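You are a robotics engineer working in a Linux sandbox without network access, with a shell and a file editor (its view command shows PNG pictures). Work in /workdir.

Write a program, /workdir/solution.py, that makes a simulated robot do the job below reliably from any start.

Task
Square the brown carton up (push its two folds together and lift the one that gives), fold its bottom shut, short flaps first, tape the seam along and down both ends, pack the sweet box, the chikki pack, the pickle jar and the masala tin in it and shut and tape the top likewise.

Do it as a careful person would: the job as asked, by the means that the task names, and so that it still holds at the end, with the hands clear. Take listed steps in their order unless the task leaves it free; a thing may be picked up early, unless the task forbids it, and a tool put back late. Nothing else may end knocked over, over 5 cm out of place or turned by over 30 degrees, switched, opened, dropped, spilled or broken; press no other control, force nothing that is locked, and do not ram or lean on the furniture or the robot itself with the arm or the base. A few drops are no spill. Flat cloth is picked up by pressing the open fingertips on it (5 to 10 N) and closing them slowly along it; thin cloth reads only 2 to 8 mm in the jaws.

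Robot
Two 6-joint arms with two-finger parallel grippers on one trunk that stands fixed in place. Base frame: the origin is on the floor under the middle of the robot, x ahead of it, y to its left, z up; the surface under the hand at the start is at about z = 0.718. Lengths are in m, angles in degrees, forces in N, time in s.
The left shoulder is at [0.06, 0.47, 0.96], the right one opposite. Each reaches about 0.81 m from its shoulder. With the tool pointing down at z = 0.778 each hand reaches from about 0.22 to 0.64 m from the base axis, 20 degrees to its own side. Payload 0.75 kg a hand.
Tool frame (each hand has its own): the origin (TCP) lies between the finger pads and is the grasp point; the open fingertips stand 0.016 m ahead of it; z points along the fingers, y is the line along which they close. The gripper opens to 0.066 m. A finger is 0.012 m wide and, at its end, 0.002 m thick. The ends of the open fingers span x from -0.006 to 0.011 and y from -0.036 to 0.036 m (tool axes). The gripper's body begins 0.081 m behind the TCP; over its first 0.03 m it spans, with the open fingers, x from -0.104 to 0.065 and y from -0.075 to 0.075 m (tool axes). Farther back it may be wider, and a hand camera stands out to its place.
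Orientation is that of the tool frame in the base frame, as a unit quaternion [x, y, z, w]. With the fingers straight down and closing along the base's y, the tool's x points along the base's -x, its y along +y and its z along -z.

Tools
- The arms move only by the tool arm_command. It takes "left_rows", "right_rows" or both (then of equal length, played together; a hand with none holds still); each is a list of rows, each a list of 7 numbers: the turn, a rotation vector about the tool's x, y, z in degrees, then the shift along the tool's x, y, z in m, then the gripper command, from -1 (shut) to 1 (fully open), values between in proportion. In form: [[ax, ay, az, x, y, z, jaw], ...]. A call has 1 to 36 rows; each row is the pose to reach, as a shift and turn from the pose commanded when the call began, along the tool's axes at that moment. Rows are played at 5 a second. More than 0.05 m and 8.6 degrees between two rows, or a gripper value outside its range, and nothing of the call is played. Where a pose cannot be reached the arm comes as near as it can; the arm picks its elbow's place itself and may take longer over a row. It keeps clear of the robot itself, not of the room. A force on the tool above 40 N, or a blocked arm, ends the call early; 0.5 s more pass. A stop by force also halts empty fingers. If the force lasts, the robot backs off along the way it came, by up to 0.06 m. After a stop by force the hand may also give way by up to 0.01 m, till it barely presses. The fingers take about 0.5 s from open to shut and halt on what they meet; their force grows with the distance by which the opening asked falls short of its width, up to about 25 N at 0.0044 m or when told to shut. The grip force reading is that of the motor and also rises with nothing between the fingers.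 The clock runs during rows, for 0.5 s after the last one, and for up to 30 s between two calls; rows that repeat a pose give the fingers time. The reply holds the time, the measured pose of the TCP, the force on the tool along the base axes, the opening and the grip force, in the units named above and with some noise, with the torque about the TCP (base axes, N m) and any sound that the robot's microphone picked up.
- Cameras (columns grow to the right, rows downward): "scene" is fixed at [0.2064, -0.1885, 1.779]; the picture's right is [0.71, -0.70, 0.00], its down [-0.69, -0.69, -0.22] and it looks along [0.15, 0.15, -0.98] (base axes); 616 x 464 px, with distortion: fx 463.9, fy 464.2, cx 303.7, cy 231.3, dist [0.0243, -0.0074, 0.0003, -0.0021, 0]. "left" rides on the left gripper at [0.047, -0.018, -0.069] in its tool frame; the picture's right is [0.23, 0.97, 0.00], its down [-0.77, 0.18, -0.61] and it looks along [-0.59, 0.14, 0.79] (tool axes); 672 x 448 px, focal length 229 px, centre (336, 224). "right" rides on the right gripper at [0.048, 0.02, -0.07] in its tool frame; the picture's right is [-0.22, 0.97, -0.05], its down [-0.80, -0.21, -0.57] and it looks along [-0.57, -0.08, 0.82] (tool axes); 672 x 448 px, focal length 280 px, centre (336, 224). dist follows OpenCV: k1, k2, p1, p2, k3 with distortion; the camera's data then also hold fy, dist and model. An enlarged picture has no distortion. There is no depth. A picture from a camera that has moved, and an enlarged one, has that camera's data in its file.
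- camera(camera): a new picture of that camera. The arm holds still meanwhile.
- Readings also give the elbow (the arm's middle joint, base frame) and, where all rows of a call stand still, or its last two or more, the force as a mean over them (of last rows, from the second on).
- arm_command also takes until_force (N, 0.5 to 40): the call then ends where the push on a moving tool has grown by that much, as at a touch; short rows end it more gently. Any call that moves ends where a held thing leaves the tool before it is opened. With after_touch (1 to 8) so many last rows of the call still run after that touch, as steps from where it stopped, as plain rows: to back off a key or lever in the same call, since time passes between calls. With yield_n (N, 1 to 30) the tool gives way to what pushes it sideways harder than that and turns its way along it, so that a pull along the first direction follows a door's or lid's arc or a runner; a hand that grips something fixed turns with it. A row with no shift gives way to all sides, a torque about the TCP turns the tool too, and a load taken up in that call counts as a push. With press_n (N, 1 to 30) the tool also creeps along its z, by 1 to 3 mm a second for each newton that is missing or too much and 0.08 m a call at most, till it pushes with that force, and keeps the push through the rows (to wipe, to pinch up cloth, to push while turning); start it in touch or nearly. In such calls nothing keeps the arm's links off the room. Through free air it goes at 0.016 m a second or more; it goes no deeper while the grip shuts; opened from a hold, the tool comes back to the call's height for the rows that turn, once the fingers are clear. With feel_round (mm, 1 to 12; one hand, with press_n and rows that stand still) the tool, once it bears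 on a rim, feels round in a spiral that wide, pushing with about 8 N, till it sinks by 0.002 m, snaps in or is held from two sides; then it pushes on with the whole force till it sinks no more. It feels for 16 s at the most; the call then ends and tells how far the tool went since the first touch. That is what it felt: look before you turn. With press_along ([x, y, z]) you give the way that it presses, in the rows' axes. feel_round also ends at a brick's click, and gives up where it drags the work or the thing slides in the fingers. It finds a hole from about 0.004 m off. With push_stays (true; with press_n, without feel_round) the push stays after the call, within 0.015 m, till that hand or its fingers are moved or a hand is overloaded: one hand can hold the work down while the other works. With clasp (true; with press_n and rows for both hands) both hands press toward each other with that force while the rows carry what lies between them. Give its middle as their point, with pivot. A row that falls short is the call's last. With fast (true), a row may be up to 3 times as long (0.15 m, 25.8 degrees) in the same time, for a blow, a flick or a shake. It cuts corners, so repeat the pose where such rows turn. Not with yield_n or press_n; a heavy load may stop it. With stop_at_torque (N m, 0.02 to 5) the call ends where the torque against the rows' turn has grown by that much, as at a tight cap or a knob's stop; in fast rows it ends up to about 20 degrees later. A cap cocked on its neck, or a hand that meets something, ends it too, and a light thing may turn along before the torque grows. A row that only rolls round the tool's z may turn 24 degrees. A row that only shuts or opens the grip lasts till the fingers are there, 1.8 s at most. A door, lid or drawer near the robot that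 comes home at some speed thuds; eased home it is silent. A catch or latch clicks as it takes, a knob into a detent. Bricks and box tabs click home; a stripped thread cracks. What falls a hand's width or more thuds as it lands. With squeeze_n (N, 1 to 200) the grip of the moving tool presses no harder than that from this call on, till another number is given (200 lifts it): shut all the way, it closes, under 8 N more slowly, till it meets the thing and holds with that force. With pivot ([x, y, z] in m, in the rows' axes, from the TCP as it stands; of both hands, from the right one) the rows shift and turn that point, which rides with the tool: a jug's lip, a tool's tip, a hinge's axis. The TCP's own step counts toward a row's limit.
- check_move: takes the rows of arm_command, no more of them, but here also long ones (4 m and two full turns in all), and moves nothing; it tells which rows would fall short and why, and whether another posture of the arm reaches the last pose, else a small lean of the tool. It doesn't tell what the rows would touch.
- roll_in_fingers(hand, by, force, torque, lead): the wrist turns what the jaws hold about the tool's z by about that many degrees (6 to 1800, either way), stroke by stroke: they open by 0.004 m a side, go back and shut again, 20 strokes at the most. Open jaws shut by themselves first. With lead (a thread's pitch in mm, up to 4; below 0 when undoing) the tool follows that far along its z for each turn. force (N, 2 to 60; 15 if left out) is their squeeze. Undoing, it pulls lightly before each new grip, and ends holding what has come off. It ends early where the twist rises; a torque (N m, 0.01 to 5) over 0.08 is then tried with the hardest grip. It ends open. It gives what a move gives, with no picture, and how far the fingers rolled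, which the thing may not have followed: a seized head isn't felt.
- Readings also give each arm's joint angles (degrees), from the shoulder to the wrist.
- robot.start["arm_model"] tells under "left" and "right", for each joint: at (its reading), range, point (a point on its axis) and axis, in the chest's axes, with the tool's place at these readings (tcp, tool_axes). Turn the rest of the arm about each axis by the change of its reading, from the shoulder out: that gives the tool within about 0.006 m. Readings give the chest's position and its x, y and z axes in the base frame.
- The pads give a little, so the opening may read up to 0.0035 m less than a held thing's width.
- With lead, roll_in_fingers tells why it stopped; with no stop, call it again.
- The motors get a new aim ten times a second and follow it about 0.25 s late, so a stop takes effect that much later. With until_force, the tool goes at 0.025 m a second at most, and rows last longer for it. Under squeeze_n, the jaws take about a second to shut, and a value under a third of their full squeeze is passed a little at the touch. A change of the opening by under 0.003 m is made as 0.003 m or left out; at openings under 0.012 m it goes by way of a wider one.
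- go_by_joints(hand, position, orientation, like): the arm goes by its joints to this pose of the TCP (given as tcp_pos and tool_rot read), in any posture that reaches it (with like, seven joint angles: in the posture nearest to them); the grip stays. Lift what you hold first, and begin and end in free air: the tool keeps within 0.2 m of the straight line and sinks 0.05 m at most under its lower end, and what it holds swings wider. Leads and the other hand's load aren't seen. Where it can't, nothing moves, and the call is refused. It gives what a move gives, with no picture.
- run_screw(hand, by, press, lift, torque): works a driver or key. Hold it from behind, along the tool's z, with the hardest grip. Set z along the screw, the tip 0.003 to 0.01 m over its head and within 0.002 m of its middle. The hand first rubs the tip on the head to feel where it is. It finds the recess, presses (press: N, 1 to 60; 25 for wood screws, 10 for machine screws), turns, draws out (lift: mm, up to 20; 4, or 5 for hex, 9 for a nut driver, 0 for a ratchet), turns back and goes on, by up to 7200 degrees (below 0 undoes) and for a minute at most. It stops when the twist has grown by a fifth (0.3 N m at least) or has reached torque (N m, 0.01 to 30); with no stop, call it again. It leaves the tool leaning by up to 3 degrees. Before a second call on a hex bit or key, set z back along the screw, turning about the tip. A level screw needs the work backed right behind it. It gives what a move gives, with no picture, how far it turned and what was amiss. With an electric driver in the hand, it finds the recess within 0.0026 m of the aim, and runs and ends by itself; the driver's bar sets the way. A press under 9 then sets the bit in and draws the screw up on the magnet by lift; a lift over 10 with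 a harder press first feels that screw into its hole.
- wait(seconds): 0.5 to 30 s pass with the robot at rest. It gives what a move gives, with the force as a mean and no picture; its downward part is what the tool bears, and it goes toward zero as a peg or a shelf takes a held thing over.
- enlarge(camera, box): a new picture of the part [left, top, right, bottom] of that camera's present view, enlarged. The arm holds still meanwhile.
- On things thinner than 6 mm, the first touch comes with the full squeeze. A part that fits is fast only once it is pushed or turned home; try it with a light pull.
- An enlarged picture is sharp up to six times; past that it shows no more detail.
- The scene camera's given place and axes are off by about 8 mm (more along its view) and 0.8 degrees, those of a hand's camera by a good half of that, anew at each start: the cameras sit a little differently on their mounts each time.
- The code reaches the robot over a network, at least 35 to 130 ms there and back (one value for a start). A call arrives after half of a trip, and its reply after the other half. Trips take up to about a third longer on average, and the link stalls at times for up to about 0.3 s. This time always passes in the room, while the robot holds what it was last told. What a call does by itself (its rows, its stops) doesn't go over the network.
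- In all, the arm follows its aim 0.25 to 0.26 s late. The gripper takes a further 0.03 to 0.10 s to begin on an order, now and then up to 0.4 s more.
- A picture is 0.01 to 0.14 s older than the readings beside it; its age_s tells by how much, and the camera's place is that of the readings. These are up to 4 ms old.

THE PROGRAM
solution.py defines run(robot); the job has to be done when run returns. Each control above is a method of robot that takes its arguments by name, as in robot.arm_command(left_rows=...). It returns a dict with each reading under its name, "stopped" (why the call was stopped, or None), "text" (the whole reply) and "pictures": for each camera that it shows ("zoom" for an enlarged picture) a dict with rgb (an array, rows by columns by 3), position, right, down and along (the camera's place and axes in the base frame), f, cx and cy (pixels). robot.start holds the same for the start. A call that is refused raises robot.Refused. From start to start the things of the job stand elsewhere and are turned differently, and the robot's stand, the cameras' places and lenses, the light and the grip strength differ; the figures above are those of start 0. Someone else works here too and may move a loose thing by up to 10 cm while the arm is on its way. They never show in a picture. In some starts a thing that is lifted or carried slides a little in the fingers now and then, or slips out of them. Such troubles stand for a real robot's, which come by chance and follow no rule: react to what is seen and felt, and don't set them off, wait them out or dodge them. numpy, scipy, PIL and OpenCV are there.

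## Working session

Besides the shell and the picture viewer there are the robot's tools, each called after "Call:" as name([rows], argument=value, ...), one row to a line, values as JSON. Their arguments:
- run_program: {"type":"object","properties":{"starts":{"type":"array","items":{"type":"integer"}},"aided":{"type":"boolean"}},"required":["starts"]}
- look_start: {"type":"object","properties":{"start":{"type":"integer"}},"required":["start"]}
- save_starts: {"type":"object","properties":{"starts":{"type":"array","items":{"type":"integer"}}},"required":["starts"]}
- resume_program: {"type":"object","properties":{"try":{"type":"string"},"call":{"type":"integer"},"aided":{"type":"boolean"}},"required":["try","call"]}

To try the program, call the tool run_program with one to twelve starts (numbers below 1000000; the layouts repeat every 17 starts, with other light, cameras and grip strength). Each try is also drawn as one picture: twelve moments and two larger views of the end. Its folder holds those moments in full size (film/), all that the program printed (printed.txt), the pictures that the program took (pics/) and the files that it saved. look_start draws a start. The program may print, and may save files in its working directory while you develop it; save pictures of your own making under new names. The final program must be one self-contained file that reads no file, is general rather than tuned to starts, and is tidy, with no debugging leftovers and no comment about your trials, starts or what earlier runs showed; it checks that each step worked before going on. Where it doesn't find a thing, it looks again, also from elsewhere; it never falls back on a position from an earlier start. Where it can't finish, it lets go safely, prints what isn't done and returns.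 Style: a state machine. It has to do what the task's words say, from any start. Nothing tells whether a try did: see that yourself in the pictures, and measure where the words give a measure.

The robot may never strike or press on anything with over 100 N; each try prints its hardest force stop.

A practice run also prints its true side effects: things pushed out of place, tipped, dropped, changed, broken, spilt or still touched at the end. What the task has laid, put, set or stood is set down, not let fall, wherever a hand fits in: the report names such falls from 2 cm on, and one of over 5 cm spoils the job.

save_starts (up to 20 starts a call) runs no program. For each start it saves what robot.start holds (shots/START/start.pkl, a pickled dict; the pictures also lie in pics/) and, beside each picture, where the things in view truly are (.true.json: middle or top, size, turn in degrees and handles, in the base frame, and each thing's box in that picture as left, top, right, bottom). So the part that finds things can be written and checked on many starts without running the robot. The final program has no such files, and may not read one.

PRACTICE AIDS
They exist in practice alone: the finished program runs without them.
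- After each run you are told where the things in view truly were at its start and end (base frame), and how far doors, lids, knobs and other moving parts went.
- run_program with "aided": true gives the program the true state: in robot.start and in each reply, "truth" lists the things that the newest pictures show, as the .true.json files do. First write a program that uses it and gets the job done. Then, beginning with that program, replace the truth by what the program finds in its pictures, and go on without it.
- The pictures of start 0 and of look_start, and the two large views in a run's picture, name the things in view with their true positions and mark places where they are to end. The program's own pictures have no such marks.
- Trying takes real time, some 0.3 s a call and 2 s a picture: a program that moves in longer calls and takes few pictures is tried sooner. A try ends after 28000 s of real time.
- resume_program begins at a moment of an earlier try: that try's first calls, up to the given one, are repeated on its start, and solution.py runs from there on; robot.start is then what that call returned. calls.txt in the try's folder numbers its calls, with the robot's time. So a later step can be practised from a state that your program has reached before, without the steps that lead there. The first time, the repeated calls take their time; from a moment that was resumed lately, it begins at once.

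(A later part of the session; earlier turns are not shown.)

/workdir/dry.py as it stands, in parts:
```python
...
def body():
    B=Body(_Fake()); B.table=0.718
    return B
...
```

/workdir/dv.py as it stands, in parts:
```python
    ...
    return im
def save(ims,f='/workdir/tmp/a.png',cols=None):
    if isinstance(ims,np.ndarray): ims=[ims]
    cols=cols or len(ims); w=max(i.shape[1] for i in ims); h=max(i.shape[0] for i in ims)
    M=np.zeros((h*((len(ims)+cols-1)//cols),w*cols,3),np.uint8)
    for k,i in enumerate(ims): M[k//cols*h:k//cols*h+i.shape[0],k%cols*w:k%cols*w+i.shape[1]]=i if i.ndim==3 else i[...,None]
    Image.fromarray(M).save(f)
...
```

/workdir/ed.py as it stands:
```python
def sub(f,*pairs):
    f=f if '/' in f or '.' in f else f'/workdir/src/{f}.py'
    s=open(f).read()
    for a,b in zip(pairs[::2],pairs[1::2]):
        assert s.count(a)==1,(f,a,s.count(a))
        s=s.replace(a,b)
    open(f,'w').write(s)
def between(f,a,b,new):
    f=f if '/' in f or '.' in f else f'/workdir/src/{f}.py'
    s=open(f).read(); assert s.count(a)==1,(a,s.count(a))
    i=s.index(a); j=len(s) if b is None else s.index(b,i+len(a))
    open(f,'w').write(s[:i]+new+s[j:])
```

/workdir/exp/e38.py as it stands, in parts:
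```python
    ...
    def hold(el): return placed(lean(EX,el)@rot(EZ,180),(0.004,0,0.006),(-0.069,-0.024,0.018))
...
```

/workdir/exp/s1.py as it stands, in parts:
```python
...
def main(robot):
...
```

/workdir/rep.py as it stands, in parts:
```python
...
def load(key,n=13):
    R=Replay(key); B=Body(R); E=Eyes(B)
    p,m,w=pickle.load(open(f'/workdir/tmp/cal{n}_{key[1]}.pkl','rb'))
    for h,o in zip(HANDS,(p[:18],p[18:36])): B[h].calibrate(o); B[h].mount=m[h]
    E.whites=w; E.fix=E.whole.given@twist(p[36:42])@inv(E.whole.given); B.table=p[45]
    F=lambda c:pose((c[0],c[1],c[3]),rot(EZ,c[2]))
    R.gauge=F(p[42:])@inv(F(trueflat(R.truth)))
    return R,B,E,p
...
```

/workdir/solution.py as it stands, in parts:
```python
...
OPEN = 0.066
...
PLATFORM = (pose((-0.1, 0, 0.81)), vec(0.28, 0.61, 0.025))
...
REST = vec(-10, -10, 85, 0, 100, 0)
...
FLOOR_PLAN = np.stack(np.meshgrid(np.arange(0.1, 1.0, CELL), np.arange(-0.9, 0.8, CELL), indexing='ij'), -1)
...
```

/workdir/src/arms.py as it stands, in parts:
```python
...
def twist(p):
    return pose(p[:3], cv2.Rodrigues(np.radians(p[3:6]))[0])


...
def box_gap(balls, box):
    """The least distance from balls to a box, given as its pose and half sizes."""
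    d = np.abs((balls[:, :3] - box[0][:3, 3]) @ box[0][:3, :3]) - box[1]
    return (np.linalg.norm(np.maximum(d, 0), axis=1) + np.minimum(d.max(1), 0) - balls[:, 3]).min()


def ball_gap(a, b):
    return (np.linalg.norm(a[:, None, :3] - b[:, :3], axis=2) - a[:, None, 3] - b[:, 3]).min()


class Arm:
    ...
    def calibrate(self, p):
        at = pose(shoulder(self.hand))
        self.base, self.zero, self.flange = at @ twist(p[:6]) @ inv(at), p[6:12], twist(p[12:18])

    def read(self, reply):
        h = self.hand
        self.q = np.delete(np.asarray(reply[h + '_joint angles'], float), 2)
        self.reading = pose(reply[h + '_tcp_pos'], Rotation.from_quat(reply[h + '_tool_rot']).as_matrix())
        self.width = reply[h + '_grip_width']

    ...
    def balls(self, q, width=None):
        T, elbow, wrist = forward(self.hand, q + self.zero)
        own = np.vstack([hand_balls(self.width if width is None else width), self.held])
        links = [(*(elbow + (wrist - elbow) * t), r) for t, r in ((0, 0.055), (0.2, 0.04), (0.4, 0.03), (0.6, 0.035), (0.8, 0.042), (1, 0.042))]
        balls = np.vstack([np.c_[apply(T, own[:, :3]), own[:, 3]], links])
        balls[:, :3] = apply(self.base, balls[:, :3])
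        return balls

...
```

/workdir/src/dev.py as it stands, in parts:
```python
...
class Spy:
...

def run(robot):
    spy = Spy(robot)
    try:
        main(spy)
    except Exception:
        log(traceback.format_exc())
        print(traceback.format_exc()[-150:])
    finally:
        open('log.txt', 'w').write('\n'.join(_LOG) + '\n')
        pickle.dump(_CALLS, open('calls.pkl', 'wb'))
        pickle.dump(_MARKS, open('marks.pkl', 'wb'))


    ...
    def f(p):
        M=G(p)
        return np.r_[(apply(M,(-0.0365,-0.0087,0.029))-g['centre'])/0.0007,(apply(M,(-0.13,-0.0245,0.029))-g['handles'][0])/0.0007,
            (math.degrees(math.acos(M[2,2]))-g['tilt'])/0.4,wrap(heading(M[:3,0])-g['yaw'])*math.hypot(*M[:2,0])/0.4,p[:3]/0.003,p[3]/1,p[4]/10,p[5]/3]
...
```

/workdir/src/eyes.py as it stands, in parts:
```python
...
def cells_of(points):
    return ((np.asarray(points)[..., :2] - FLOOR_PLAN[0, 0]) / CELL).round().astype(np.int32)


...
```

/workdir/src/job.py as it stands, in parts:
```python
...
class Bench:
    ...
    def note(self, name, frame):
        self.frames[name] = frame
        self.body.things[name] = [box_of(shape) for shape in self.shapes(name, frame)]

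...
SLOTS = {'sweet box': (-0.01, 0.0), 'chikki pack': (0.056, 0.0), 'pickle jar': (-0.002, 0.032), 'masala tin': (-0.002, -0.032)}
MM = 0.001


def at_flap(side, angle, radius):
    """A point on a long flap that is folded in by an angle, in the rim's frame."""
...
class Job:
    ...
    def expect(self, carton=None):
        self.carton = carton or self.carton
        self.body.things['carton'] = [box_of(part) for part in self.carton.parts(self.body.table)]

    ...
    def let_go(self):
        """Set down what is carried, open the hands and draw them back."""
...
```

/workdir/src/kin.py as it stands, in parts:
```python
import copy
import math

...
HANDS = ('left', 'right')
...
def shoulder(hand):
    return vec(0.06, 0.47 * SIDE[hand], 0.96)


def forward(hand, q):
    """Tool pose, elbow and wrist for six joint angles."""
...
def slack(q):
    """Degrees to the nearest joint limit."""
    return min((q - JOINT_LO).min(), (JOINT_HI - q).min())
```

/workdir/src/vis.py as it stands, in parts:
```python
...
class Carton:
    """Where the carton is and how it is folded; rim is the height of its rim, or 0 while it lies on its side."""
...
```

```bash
            return F @ placed(axes(-EX * cosd(78) - EZ * sind(78), -EX), hook, fold(angle))

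        hook, flat = vec(0.004, -0.0337, 0.004), self.carton.opening < 28
        left = stop(84 if flat else 38)
        ways = {'left': [shifted(left, 0.04 * EZ - 0.012 * u), shifted(left, -0.012 * u), left, stop(38)]}
        if flat:
            right = F @ placed(lean(-EX, 50), TIP_BACK, fold(max(self.carton.opening - 3, 0.8)) - 0.005 * EX)
            ways['right'] = [shifted(right, 0.04 * EZ + 0.018 * u), shifted(right, 0.018 * u), right]
        self.approach(OPEN, **ways)
        body.move(**{h: way[1] for h, way in ways.items()}, speed=0.04)
        for h in ways:
            body.bear(h, -2 * EZ)
        body.move(**{h: way[1:3] for h, way in ways.items()}, speed=0.03)
        if flat:
            hard = 9 + 2 * self.visits['square']
            for force, angle, dip, up, left_dip in ((5, 2, 50, 5, 84), (hard, 2, 50, 5, 84), (hard, 5, 50, 5, 84), (hard, 9, 52, 5, 84),
                                                    (hard - 2, 14, 56, 6, 84), (7, 22, 64, 7, 84), (5, 35, 75, 9, 84), (4, 50, 85, 11, 70),
                                                    (3, 70, 90, 12, 52), (2, 85, 95, 12, 40), (2, 95, 95, 12, 38),
                                                    (0, 80, 90, 12, 38), (0, 65, 90, 12, 38), (0, 50, 90, 12, 38)):
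                flank = TIP_BACK + vec(-0.294, 0, -0.956) * up * MM
                squeeze(angle, force, flank)
                body.move(left=stop(left_dip), right=F @ placed(lean(-EX, dip), flank, fold(angle)), speed=0.01 + 0.0008 * angle)
            body.move(right=[shifted(body['right'].aim, 0.03 * u - 0.02 * EZ), shifted(body['right'].aim, 0.04 * u + 0.04 * EZ)])
            self.expect(Carton(self.carton.place, 38))
            body.travel('right', WATCH)
            self.glance()
            if self.carton.opening < 28:
                raise Trouble('the fold did not give')
        F, now = self.frame, self.carton.opening
        way = [shifted(over_fold(now), 0.02 * u + 0.04 * EZ), shifted(over_fold(now), 0.01 * u), over_fold(now)]
        body.travel('right', way[0], [*way[1:], over_fold(90), over_fold(130)])
        body.move(right=way[1:], speed=0.05)
        for angle in np.linspace(now, 88, 4)[1:]:
            squeeze(angle, 2.5, hook)
            body.move(left=stop(38), right=over_fold(angle), speed=0.06)
        body.bear('right', -2 * u - 8 * EZ, hook)
        body.move(right=[over_fold(88)] * 3)
        body.bear('left')
        body.move(left=[shifted(stop(38), 0.03 * EZ - 0.03 * u), F @ placed(lean(EX, 45), TIP, (-0.2, 0, 0.1)), F @ placed(lean(EX, 60), TIP, (-0.3, 0, 0.13))])
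        for force, angles in ((5, (100, 110, 120, 130)), (15, (130, 130, 130)), (4, (120, 110, 100, 90, 80))):
            body.bear('right', -force * EZ - 2 * u * (force < 10), hook)
            body.move(right=[over_fold(angle) for angle in angles], speed=0.05)
        body.bear('right')
        body.move(right=raised(over_fold(70), 0.045), speed=0.03)
        self.expect(Carton(self.carton.place, 82))
        return self.square

    def pinch(self, hand='right'):
        self.body.grip(0, hand)
        if not 0.001 < self.body[hand].width < 0.012:
            raise Trouble('the flap is not in the jaws')

    def stand_up(self):
        """Take the tube by its upper long bottom flap and stand it on its top flaps."""
        body, yaw = self.body, self.carton.place[2]
        u, v = self.frame[:3, :2].T
        wall = pose(self.carton.parts(body.table)[2].mean(0), np.column_stack([u, -EZ, v]))
        inward = rot(EZ, 28) @ v
        way = [placed(axes(inward * cosd(dip) - EZ * sind(dip), -EZ), TIP, wall[:3, 3] - (LONG_RIM + FLAP) * v + inward * depth + up * EZ)
               for depth, dip, up in ((-0.035, 42, 0.03), (0, 30, 0), (0.03, 20, 0), (0.055, 3, 0))]
        goal = STAND_SPOT[:2] + (WIDE / 2, -0.01)
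        swing = [pose((*(wall[:2, 3] * (1 - s) + goal * s), body.table + z), rot(EZ, yaw * (1 - s) + STAND_SPOT[2] * s) @ rot(EX, -90 - tip)) @ inv(wall) @ way[-1]
                 for tip, s, z in ((0, 0, 0.17), (15, 0.1, 0.2), (30, 0.3, 0.215), (45, 0.5, 0.22), (60, 0.7, 0.21), (75, 0.9, 0.185), (90, 1, 0.16), (90, 1, 0.13))]
        self.approach(0.04, right=way + swing)
        body.move(right=way[1:], speed=0.05)
        self.pinch()
        body.bear('right', EZ, vec(0, 0, 0.06))
        body.move(right=swing[:-1], speed=0.07, spin=25)
        self.expect(Carton(STAND_SPOT, 180 - self.carton.opening, ON_FLAPS))
        body.move(right=swing[-1], speed=0.03)
        body.bear('right')
        body.grip(0.04, 'right')
        body.move(right=swing[-1] @ pose((0, 0, -0.08)))
        return self.fold_bottom_shorts

    def carry_by_flap(self, spot):
        """Pinch an upright long flap and set the carton down on a spot."""
        body, pinched = self.body, placed(lean(EX, 90), TIP, at_flap(-1, 0, 0.02))
        here, there = self.frame @ pinched, upright(spot[0], spot[1], self.frame[2, 3], spot[2]) @ pinched
        way = [raised(here, 0.085), here, raised(here, 0.008), raised(there, 0.008), there, raised(there, 0.085)]
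        self.approach(0.04, right=way)
        body.move(right=here, speed=0.05)
        self.pinch()
        body.move(right=way[2:5], speed=0.05)
        self.carton.place[:] = spot
        body.grip(0.04, 'right')
        body.move(right=way[5])

    # -- folding

    def crease(self):
        """Each hand pinches a short flap against its wall, so that it springs back no farther than level."""
        self.body.grip(0, *HANDS)
        widths = [self.body[h].width for h in HANDS]
        self.carton.shorts[:] = 95
        if not all(0.0045 < width < 0.011 for width in widths):
            raise Trouble('a short flap was not creased')

    def fold_bottom_shorts(self):
        """Draw both short flaps down by their edges, which keeps the soft tube from shearing."""
        self.inspect()
        if not self.carton.near(STAND_SPOT, 0.04, 12):
            self.carry_by_flap(STAND_SPOT)
            return self.fold_bottom_shorts
        if self.carton.shorts.min() > 58:
            return self.crease_bottom_shorts

        def stance(side, inward, up, dip, force):
            return placed(lean(side * EX, dip), TIP_FRONT, (side * (inward * MM - 0.112), 0, up * MM - 0.004)), -force * EZ

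        self.both(OPEN, stance, [(-12, 105, -17, 0), (22, 89, -17, 0), (42, 76, -17, 4), (58, 58, -17, 4), (68, 40, -10, 4), (72, 24, 3, 4),
                                 (66, 12, 12, 4), (55, 2, 20, 5), (45, -2, 30, 5), (42, -10, 38, 6), (37, -18, 46, 7), (30, -24, 55, 8),
                                 (24, -28, 62, 8), (40, 0, 45, 2), (40, 30, 35, 0), (30, 70, 30, 0), (0, 110, 40, 0)])
        self.carton.state[3], self.carton.shorts[:] = 90, 75
        return self.fold_bottom_shorts

    def crease_bottom_shorts(self):
        def stance(side, inward, up, force):
            return placed(axes(EY * sind(10) - EZ * cosd(10), -EX), TIP, (side * (inward * MM - 0.112), 0.026, up * MM - 0.004)), -force * EZ

        self.inspect()
        self.both(0.045, stance, [(14, 105, 0), (14, 20, 0), (14, -10, 3), (10, -22, 3), (3, -27, 3)], 0.045)
        self.crease()
        self.body.grip(0.045, *HANDS)
        self.both(None, stance, [(14, -10, 0), (14, 105, 0)], 0.06)
        return self.fold_longs

    def fold_top_shorts(self):
        """The outer finger of each hand folds a short flap in and down until the jaws can crease it."""
        def stance(side, inward, up, force):
            return (placed(lean(-side * EY, 68), TIP, (side * (inward * MM - 0.112 - OPEN / 2), 0.005 * side, up * MM - 0.004)),
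                    unit(side * up * EX - inward * EZ) * force)

        self.inspect()
        if self.carton.longs.max() > -55:
            return self.spread_longs
        self.both(OPEN, stance, [(-22, 100, 0), (-22, 54, 0), (0, 55, 3), (23, 50, 3), (40, 33, 4), (46, 12, 5), (44, -5, 5), (36, -27, 5)])
        for h in HANDS:
            self.body.bear(h, -3 * EZ)
        self.crease()
        self.body.grip(OPEN, *HANDS)
        self.both(None, stance, [(40, 0, 0), (40, 60, 0)], 0.06)
        return self.fold_longs

    def fold_longs(self):
        """Scoop both long flaps shut; the left hand then holds both down."""
        body = self.body
        self.inspect()
        if self.carton.rim == ON_FLAPS and np.abs(self.carton.longs).max() < 15 and not self.carton.near(BOTTOM_SPOT, 0.02, 6):
            self.carry_by_flap(BOTTOM_SPOT)
            return self.fold_longs

        def stance(side, angle, radius, dip, force):
            along = max(angle, -28)
            return (placed(lean(-side * EY, dip, True), TIP_FRONT if angle < dip else TIP_BACK, at_flap(side, angle, radius * MM)),
                    -force * vec(0, side * cosd(along), sind(along)))

        widest = self.carton.longs.min()
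        steps = [(-72, 60, 48, 3), (-50, 57, 48, 4), (-28, 57, 42, 4), (0, 57, 25, 4), (30, 57, 25, 3), (60, 57, 25, 3), (80, 56, 25, 4), (90, 52, 25, 8)]
        if widest < -45:
            steps = [(-90, 110, 45, 0), (-105, 85, 45, 0), (-92, 62, 45, 0)] + steps
        else:
            steps = [(widest - 28, 72, 28, 0), (widest - 4, 57, 25, 0)] + [step for step in steps if step[0] > widest + 10]
        self.both(OPEN, stance, steps)
        K = self.frame
        body.bear('left', -3 * EZ)
        body.move(left=[K @ on_seam(0, 15, 6, 23), K @ on_seam(-30, -10, 6, 21)], speed=0.03)
        body.bear('left', -10 * EZ)
        body.move(left=K @ on_seam(-30, -10, 2, 23), speed=0.03)
        body.bear('right')
        body.move(right=shifted(body['right'].aim, K[:3, :3] @ (0, -0.05, 0.07)))
        self.carton.longs[:] = 90
        self.expect()
        body.travel('right', WATCH)
        self.glance()
        if self.carton.longs.min() < 80:
            raise Trouble('the long flaps are not shut')
        return self.take_gun

    # -- taping

    def take_gun(self):
        self.bench.make_gun_handy(distance_plan(self.carton.parts(self.body.table)) - 0.03)
        self.bench.take(GUN, 'right', GUN_GRASP)
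        return self.tape

    def roll(self, x, z, pitch, push=(0, 0), **options):
        """Bring the gun's roller to x, z (mm) in the rim's frame, pushing along these two axes."""
        K, hold = self.frame, self.bench.hold
        self.body.bear('right', K[:3, :3] @ (push[0], 0, push[1]), apply(inv(hold), ROLLER))
        self.body.move(right=K @ gun_at(x, z, pitch) @ hold, speed=0.02 if any(push) else 0.05, spin=20, **options)

    def lay(self, stations, push):
        """Roll along one face. The tape is heard to unwind at each station; where it is not, aim anew and press harder."""
        body, missed = self.body, 0
        for index, (x, z, pitch) in enumerate(stations):
            for attempt in range(3):
                if attempt or not index:
                    off = vec(x, z) - 6 * unit(push)
                    self.roll(*off, pitch)
                    self.bench.check_hold()
                    self.roll(*off, pitch, settle=0.0015)
                if not attempt and not index:
                    body.sounds = ''
                for extra in (1.0, 1.25):
                    if body.sounds.count('rip') + missed <= index or extra == 1.0:
                        self.roll(x, z, pitch, np.multiply(push, extra + 0.15 * attempt))
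                if body.sounds.count('rip') + missed > index:
                    break
            else:
                missed += 1
        return missed

    def tape(self):
        """Up the far end, along the seam and down the near end, where tilting the gun cuts the tape."""
        body, K = self.body, self.frame
        body.travel('right', K @ gun_at(150, 60, 20) @ self.bench.hold,
                    [K @ gun_at(*step) @ self.bench.hold for step in ((140, -45, 42), (104, 14, 33), (-104, 14, 22), (-126, -46, -18))])
        self.roll(150, 10, 25)
        self.roll(145, -42, 42)
        self.bench.check_hold()
        missed = self.lay([(126, z, 42) for z in (-42, -21, -2)], (-11, 0))
        for step in ((136, -2, 40), (132, 26, 35), (104, 26, 33)):
            self.roll(*step)
        seam = [(x, 14, min(33, 29 + x / 15)) for x in np.linspace(101, -107, 11)]
        missed += self.lay(seam[:4], (0, -8))
        body.bear('left')
        body.move(left=[K @ on_seam(-30, -5, 15, 25), K @ on_seam(-30, 50, 15, 30)], speed=0.04)
        body.bear('left', -10 * EZ)
        body.move(left=K @ on_seam(-30, 50, 2, 35), speed=0.03)
        missed += self.lay(seam[4:], (0, -8))
        for step in ((-106, 26, 20), (-136, 26, -10), (-136, -10, -22)):
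            self.roll(*step)
        missed += self.lay([(-126, -11, -22), (-126, -32, -20), (-126, -51, -18)], (8, 0))
        body.sounds = ''
        for pitch in range(-10, 31, 5):
            self.roll(-126, -47, pitch, (8, 0))
            if 'snap' in body.sounds:
                break
        for step in ((-145, -46, 10), (-160, 0, 15), (-160, 60, 25)):
            self.roll(*step)
        body.bear('left')
        body.move(left=shifted(body['left'].aim, (0, 0.05, 0.06)))
        self.bench.set_down(self.bench.frames[GUN])
        return self.check_tape

    def check_tape(self):
        self.inspect()
        if self.carton.longs.min() < 80:
            return self.fold_longs
        self.done.append('tape the bottom' if self.carton.rim == ON_FLAPS else 'tape the top')
        return self.turn_over if self.carton.rim == ON_FLAPS else self.finish

    # -- packing

    def turn_over(self):
        """Clasp the carton between both hands and roll it over on to its bottom."""
        body, zone = self.body, distance_plan(WORK_ZONE)
        self.bench.seek(self.unpacked, ['left'])
        if self.bench.make_room(self.unpacked, zone) or self.bench.make_gun_handy(zone):
            return self.turn_over
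        self.inspect()
        start, goal = raised(self.frame, -0.084), upright(*TOP_SPOT[:2], body.table + 0.085, TOP_SPOT[2])
        aloft = [raised(T, body.table + 0.175 - T[2, 3]) for T in (start, goal)]
        wall = WIDE / 2 + BOARD
        steps = [(start, 0, wall + 0.032), (start, 0, wall + 0.005), (start, 0, wall), *((blend(*aloft, k / 12), -15 * k, wall) for k in range(13)),
                 (raised(goal, 0.015), -180, wall), (goal, -180, wall), (goal, -180, wall + 0.03)]
        ways = {h: [T @ pose(R=rot(EY, roll)) @ placed(axes(-SIDE[h] * EY, SIDE[h] * EZ), TIP, SIDE[h] * out * EY) for T, roll, out in steps] for h in HANDS}
        self.approach(0.03, **ways)
        for part, force, options in ((slice(1, 2), 0, dict(speed=0.04, settle=0.002)), (slice(2, 3), 6, dict(speed=0.01)),
                                     (slice(3, -2), 6, dict(speed=0.05, spin=20)), (slice(-2, -1), 6, dict(speed=0.02)), (slice(-1, None), 0, dict(speed=0.03))):
            for h in HANDS:
                body.bear(h, -SIDE[h] * force * start[:3, 1])
            body.move(**{h: way[part] for h, way in ways.items()}, **options)
        self.expect(Carton(TOP_SPOT, 180 - self.carton.opening, ON_BOTTOM, lower=(90, 93, 90, 93)))
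        return self.spread_longs

    def spread_longs(self):
        """Bend the long top flaps out and down, out of the way of the packing hand."""
        self.inspect()
        if self.carton.longs.max() < -60:
            return self.pack
        if np.abs(self.carton.longs).max() < 15 and not self.carton.near(TOP_SPOT, 0.012, 5):
            self.carry_by_flap(TOP_SPOT)
            return self.spread_longs

        def stance(side, angle, radius, dip, force):
            return placed(lean(-side * EY, dip, True), TIP, at_flap(side, angle, radius * MM)), force * vec(0, side * cosd(angle), sind(angle))

        self.both(OPEN, stance, [(14, 105, 70, 0), (25, 55, 70, 0), (-10, 55, 72, 6), (-35, 55, 75, 6), (-60, 55, 80, 6), (-80, 55, 80, 6),
                                 (-100, 55, 80, 6), (-115, 55, 75, 6), (-130, 55, 73, 6), (-145, 55, 70, 6),
                                 (-120, 55, 75, 0), (-90, 55, 80, 0), (-60, 55, 80, 0), (-35, 120, 75, 0)], 0.04)
        self.carton.longs[:] = -77
        return self.spread_longs

    def pack(self):
        """The two packs lie on the bottom and the jar and tin stand on the sweet box, clear of the short flaps' swing."""
        body, bench = self.body, self.bench
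        if not self.unpacked:
            return self.fold_top_shorts
        name = self.unpacked[0]
        bench.seek(self.unpacked, ['left'])
        if bench.make_room(self.unpacked, distance_plan(self.carton.parts(body.table))):
            return self.pack
        self.inspect()
        x, y = SLOTS[name]
        floor = 0.005 + (2 * bench.halves['sweet box'][2] if is_round(name) else 0.002 * (x > 0.03))
        base = raised(self.frame, bench.halves[name][2] - ON_BOTTOM)

        def held_at(share, y, z):
            return base @ pose((x * share, y, z), rot(EY, -14 * (x > 0.03)) @ rot(EZ, -90 - turn)) @ bench.hold

        hold = bench.packing_grasp(name, bench.frames[name])
        turn = heading(hold[:3, 1]) - 90
        bench.take(name, 'left', hold)
        body.travel('left', held_at(0.5, 0.04, 0.15), [held_at(1, y, floor)])
        bench.check_hold()
        body.move(left=held_at(0.75, y / 2, 0.127), settle=0.0015)
        body.move(left=[held_at(0.75, y, floor + 0.065), held_at(0.75, y, floor + 0.045), held_at(1, y, floor + 0.035)], speed=0.05, settle=0.002)
        body.move(left=held_at(1, y, floor), speed=0.025)
        bench.release(base @ upright(x, y, floor, -90), min(body['left'].width + 0.008, OPEN))
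        body.move(left=held_at(1, y, floor + 0.03), speed=0.04)
        body.move(left=[held_at(0.75, y, floor + 0.045), held_at(0.75, y / 2, 0.127), held_at(0.5, 0.04, 0.15)])
        self.eyes.shot('left')
        self.done.append(f'pack the {name}')
        return self.pack

    # -- ending

    def finish(self):
        """Put the gun back where it was found, and take the hands away."""
        bench = self.bench
        if bench.gun_home is not None:
            distance, angle = gap(bench.frames[GUN], bench.gun_home)
            if distance > 0.02 or angle > 10:
                bench.slide_gun([blend(bench.gun_home, bench.frames[GUN], t) for t in (0, 0.05, 0.1)])
                return self.finish
        self.done.append('put the tape gun back')
        for h in HANDS:
            self.body.travel(h, REST)
        return None

    def let_go(self):
        """Set down what is carried, open the hands and draw them back."""
        body, bench = self.body, self.bench
        for h in HANDS:
            body.bear(h)
            if bench.load and bench.hand == h and body[h].width < 0.012:
                bench.release(bench.frames[bench.load])
            if not (bench.load and bench.hand == h):
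                body.grip(max(0.045, body[h].width), h)
        for h in HANDS[::-1]:
            T = body[h].aim
            if body.room(h, body[h].goal) < 0.02:
                ways = [shifted(T, 0.05 * unit(way)) for way in (-T[:3, 2], EZ - T[:3, 2] + 1e-3, EZ, shoulder(h) - T[:3, 3])]
                paths = [path for path in (body[h].follow([blend(T, way, k / 5) for k in range(1, 6)], body[h].goal) for way in ways) if path]
                if paths:
                    body.play({h: max(paths, key=lambda path: sum(body.room(h, q) for q in path))})
        if bench.load:
            bench.set_down(bench.frames[bench.load])


STEPS = ['square the carton', 'tape the bottom', *(f'pack the {name}' for name in GOODS), 'tape the top', 'put the tape gun back']
E
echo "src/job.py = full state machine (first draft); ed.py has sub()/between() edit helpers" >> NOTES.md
```

```text
(no output)
```

```bash
cd /workdir && export OMP_NUM_THREADS=1 OPENBLAS_NUM_THREADS=1 && python3 - <<'E'
exec(open('ed.py').read())
sub('kin','import copy\n','import collections\nimport copy\nimport itertools\n')
between('job',"\n\nSTEPS = [",None,'''
    def step(self, state):
        """Run one state and return the next. After trouble, let go and take the work up again where that can be done."""
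        self.visits[state.__name__] += 1
        if self.visits[state.__name__] > MOST_VISITS:
            return None
        try:
            return state()
        except (Trouble, self.body.robot.Refused) as trouble:
            print(f'{state.__name__}: {trouble}')
            self.visits['trouble'] += 1
        for _ in range(3):
            try:
                self.let_go()
                break
            except (Trouble, self.body.robot.Refused) as trouble:
                print(f'letting go: {trouble}')
        fallback = {self.stand_up: self.square, self.take_gun: self.fold_longs, self.tape: self.fold_longs, self.calibrate: self.slide_flat}
        return fallback.get(state, state) if self.visits['trouble'] < MOST_TROUBLES else None
''')
sub('job','MM = 0.001\n','''MM = 0.001
STEPS = ['square the carton', 'tape the bottom', *(f'pack the {name}' for name in GOODS), 'tape the top', 'put the tape gun back']
MOST_VISITS, MOST_TROUBLES = 16, 14
''')
open('src/main.py','w').write('''

def run(robot):
    job = Job(robot)
    state = job.survey
    while state:
        state = job.step(state)
    undone = [step for step in STEPS if step not in job.done]
    print('Not done: ' + ', '.join(undone) if undone else 'The carton is packed and taped.')
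''')
E
cat > sim.py <<'E'
"""kinematic dry run of the job on the 17 layouts, with stubbed perception"""
import sys,pickle,time,traceback,io,contextlib
for _p in ('kin','vis','arms','eyes','job'): exec(compile(open(f'/workdir/src/{_p}.py').read(),f'/workdir/src/{_p}.py','exec'))
np.set_printoptions(precision=3,suppress=True,linewidth=200); cv2.setNumThreads(1)
LAY=pickle.load(open('/workdir/tmp/layouts.pkl','rb'))
class Refused(Exception): pass
class Fake:
    Refused=Refused
    def __init__(s,n): s.start=pickle.load(open(f'/workdir/shots/{LAY[n]["start"]}/start.pkl','rb'))
def reach(hand,T): return round(float(np.linalg.norm(T[:3,3]-T[:3,2]*0.2-shoulder(hand))),3)
def simulate(n,seed=None,first=None,hook=None,lay=None,noise=1.0,last=None):
    L=lay or LAY[n]; rng=np.random.default_rng(seed); k=0 if seed is None else noise
    J=Job(Fake(n)); B,E,N=J.body,J.eyes,J.bench; out=[]; cur=['']; T=[0]; tight={}
    B.table=L['flat'][3]+k*rng.uniform(-0.003,0.003); E.inside=L['inside']; B.things={'leaflet':[L['leaflet']]}
    for h in HANDS:
        B[h].calibrate(rng.normal(0,1,18)*ARM_SPREAD*(k>0)); B[h].goal=B[h].q=REST; B[h].sure=True; B[h].reading=forward(h,REST)[0]
    J.expect(Carton(L['flat'][:3],2.1))
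    for g,(F,half) in L['goods'].items(): N.halves[g]=half; N.note(g,F)
    N.note(GUN,L['G']); target=[None]
    def play(paths,**o):
        T[0]+=len(next(iter(paths.values())))*0.2+0.6; B.sounds+='rip snap '
        for i in range(len(next(iter(paths.values())))):
            for h,p in paths.items(): B[h].goal=p[i]
            for h,p in paths.items():
                q=p[i]; balls=B[h].balls(q); t=tight.setdefault((cur[0],h),[999]*6); o_=B[HANDS[h=='left']]
                t[:]=np.minimum(t,[slack(q),q[2],abs(q[4]) if not trav[0] else 99,1000*box_gap(balls,PLATFORM),1000*box_gap(balls,L['leaflet']),1000*ball_gap(balls,o_.balls(o_.goal))])
                if hook: hook(J,cur[0],h,balls,trav[0])
        for h,p in paths.items():
            a=B[h]; a.q=p[-1]; a.reading=forward(h,a.q)[0]
            a.width=(a.jaw+1)/2*OPEN or (0.021 if target[0]==GUN else 2*N.halves[target[0]][1] if target[0] else 0.006)
    trav=[0]; tr=B.travel
    def travel(*a,**kw):
        trav[0]=1
        try: return tr(*a,**kw)
        except Trouble:
            if a[1].ndim==2: out.append('  '+' '.join(str(reach(a[0],P)) for P in [a[1],*(a[2] if len(a)>2 else [])]))
            raise
        finally: trav[0]=0
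    B.travel=travel; B.play=play; B.rest=lambda t=0:None
    E.shot=lambda c:None; E.zoom=lambda *a:None; E.find_held=lambda h,p,c,hold:hold@twist(k*rng.normal(0,1,6)*(0.001,0,0.001,0.3,1,0.3)*(cur[0]!='tape' or rng.random()<0.3))
    def fc(views,c,free):
        if free>3 and not hasattr(c,'seen') or free>3 and np.abs(c.seen-c.place).max()>1e-6:
            c.state=c.state.copy(); c.state[:3]+=k*rng.uniform(-1,1,3)*(0.008,0.008,3); c.seen=c.place.copy()
    E.find_carton=fc; E.calibrate=lambda v,f:f; J.look_round=lambda c:{'left':[],'right':[]}
    N.spot=lambda name,*v:True
    for nm in ('tape_is_on','is_packed'):
        if hasattr(J,nm): setattr(J,nm,lambda *a:True)
    rf=N.reach_for
    def reach_for(name,hand,hold,*a):
        target[0]=name
        if cur[0] not in('take_gun','pack') : out.append(f'{name[0]}{hand[0].upper()}{90-math.degrees(math.asin(-hold[2,2])):.0f}')
        return rf(name,hand,hold,*a)
    N.reach_for=reach_for
    state=J.clear_table
    if first: state=first(J)
    while state and state.__name__!=last:
        cur[0]=state.__name__+('2' if state.__name__ in('tape','fold_longs') and J.carton.rim==ON_BOTTOM else ''); t0=time.time()
        if not N.load: target[0]=None
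        J.visits[state.__name__]+=1
        if J.visits[state.__name__]>12: out.append('LOOP '+cur[0]); break
        try: state=state()
        except Trouble as e:
            out.append(f'TROUBLE {cur[0]}: {e} '+str([f.lineno for f in traceback.extract_tb(e.__traceback__) if 'job' in f.filename])); break
        if time.time()-t0>8: out.append(f'[{cur[0]} {time.time()-t0:.0f}s]')
    return J,out,tight,T[0]
def one(a):
    J,out,tight,T=simulate(*a); return f'{a} {T:.0f}s drags {J.visits["slide_flat"]-1} pack {J.visits["pack"]} '+' '.join(out),tight
if __name__=='__main__':
    from multiprocessing import Pool
    ns=eval(sys.argv[1]); seed=int(sys.argv[2]) if len(sys.argv)>2 else None; W={}
    for s,t in Pool(2).imap(one,[(n,None if seed is None else seed+n) for n in ns]):
        print(s,flush=True)
        for k,v in t.items(): W[k]=np.minimum(W.get(k,v),v)
    print('slack elbow |q5| platform leaflet arm')
    for k,v in W.items():
        if (v<(6,28,8,8,10,5)).any(): print(k,v.round().astype(int))
E
time python3 sim.py [2,0]
```

```text
(2, None) 712s drags 1 pack 13 LOOP pack
(0, None) 746s drags 1 pack 13 sL0 cL0 LOOP pack
slack elbow |q5| platform leaflet arm
('slide_flat', 'left') [  5  44  42  93 244  86]
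('stand_up', 'right') [ 28  47  26  -1 284 193]
('tape', 'right') [  8  55  36  30  70 -10]
('tape', 'left') [ 29  79  51 150 333 -11]
('turn_over', 'right') [  5 121  58  14 223 157]
real	0m14.926s
user	0m28.037s
sys	0m0.298s
```

```bash
cd /workdir && export OMP_NUM_THREADS=1 OPENBLAS_NUM_THREADS=1 && cat > tmp/zone.py <<'E'
import sys; sys.path.insert(0,'/workdir')
from sim import *
from PIL import Image
Z={}
def hook(J,cur,h,balls,trav):
    if cur in('clear_table','slide_flat','take_gun','pack','finish') or trav: return
    if cur.startswith('tape') and h=='right' and balls[0,1]<-0.3: return
    H=Z.setdefault(cur,np.ones(FLOOR_PLAN.shape[:2]))
    for b in balls[balls[:,2]-balls[:,3]<J.body.table+0.09]:
        i,j=cells_of(b[:3]); s=(slice(max(i-20,0),i+20),slice(j-20,j+20)); d=b[3]**2-((FLOOR_PLAN[s]-b[:2])**2).sum(2)
        H[s]=np.where(d>0,np.minimum(H[s],b[2]-np.sqrt(np.abs(d))-J.body.table),H[s])
def first(J):
    J.done+=[f'pack the {n}' for n in GOODS]
    for n in GOODS: del J.body.things[n]
    J.expect(Carton(FLAT_SPOT,2.1)); return J.square
for seed in (None,1,2,3):
    print(simulate(8,seed,first,hook,lay={**LAY[8],'leaflet':LAY[2]['leaflet']})[1])
ims=[]
for k,H in Z.items():
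    if H.min()>0.09: continue
    im=np.full(H.shape+(3,),255,np.uint8); im[H<0.09]=(200,255,200); im[H<0.07]=(255,220,0); im[H<0.055]=(255,120,0); im[H<0.04]=(200,0,0)
    im[::25]=100; im[:,::25]=100; im[:,225]=0
    im=cv2.resize(im[:151][::-1,::-1][:,75:350],None,fx=3,fy=3,interpolation=0); cv2.putText(im,k+' x .1...7, y .5..-.6',(5,20),0,0.6,(0,0,255)); ims.append(im)
while len(ims)%2: ims.append(ims[0]*0)
Image.fromarray(np.vstack([np.hstack(ims[i:i+2]) for i in range(0,len(ims),2)])).save('tmp/a.png')
E
python3 tmp/zone.py
```

```text
[]
[]
['tR0', 'tR0', 'tR0', 'tR0', 'tR0', 'tR0', 'tR0', 'tR0', 'tR0', 'tR0', 'tR0', 'tR0', 'LOOP turn_over']
[]
```

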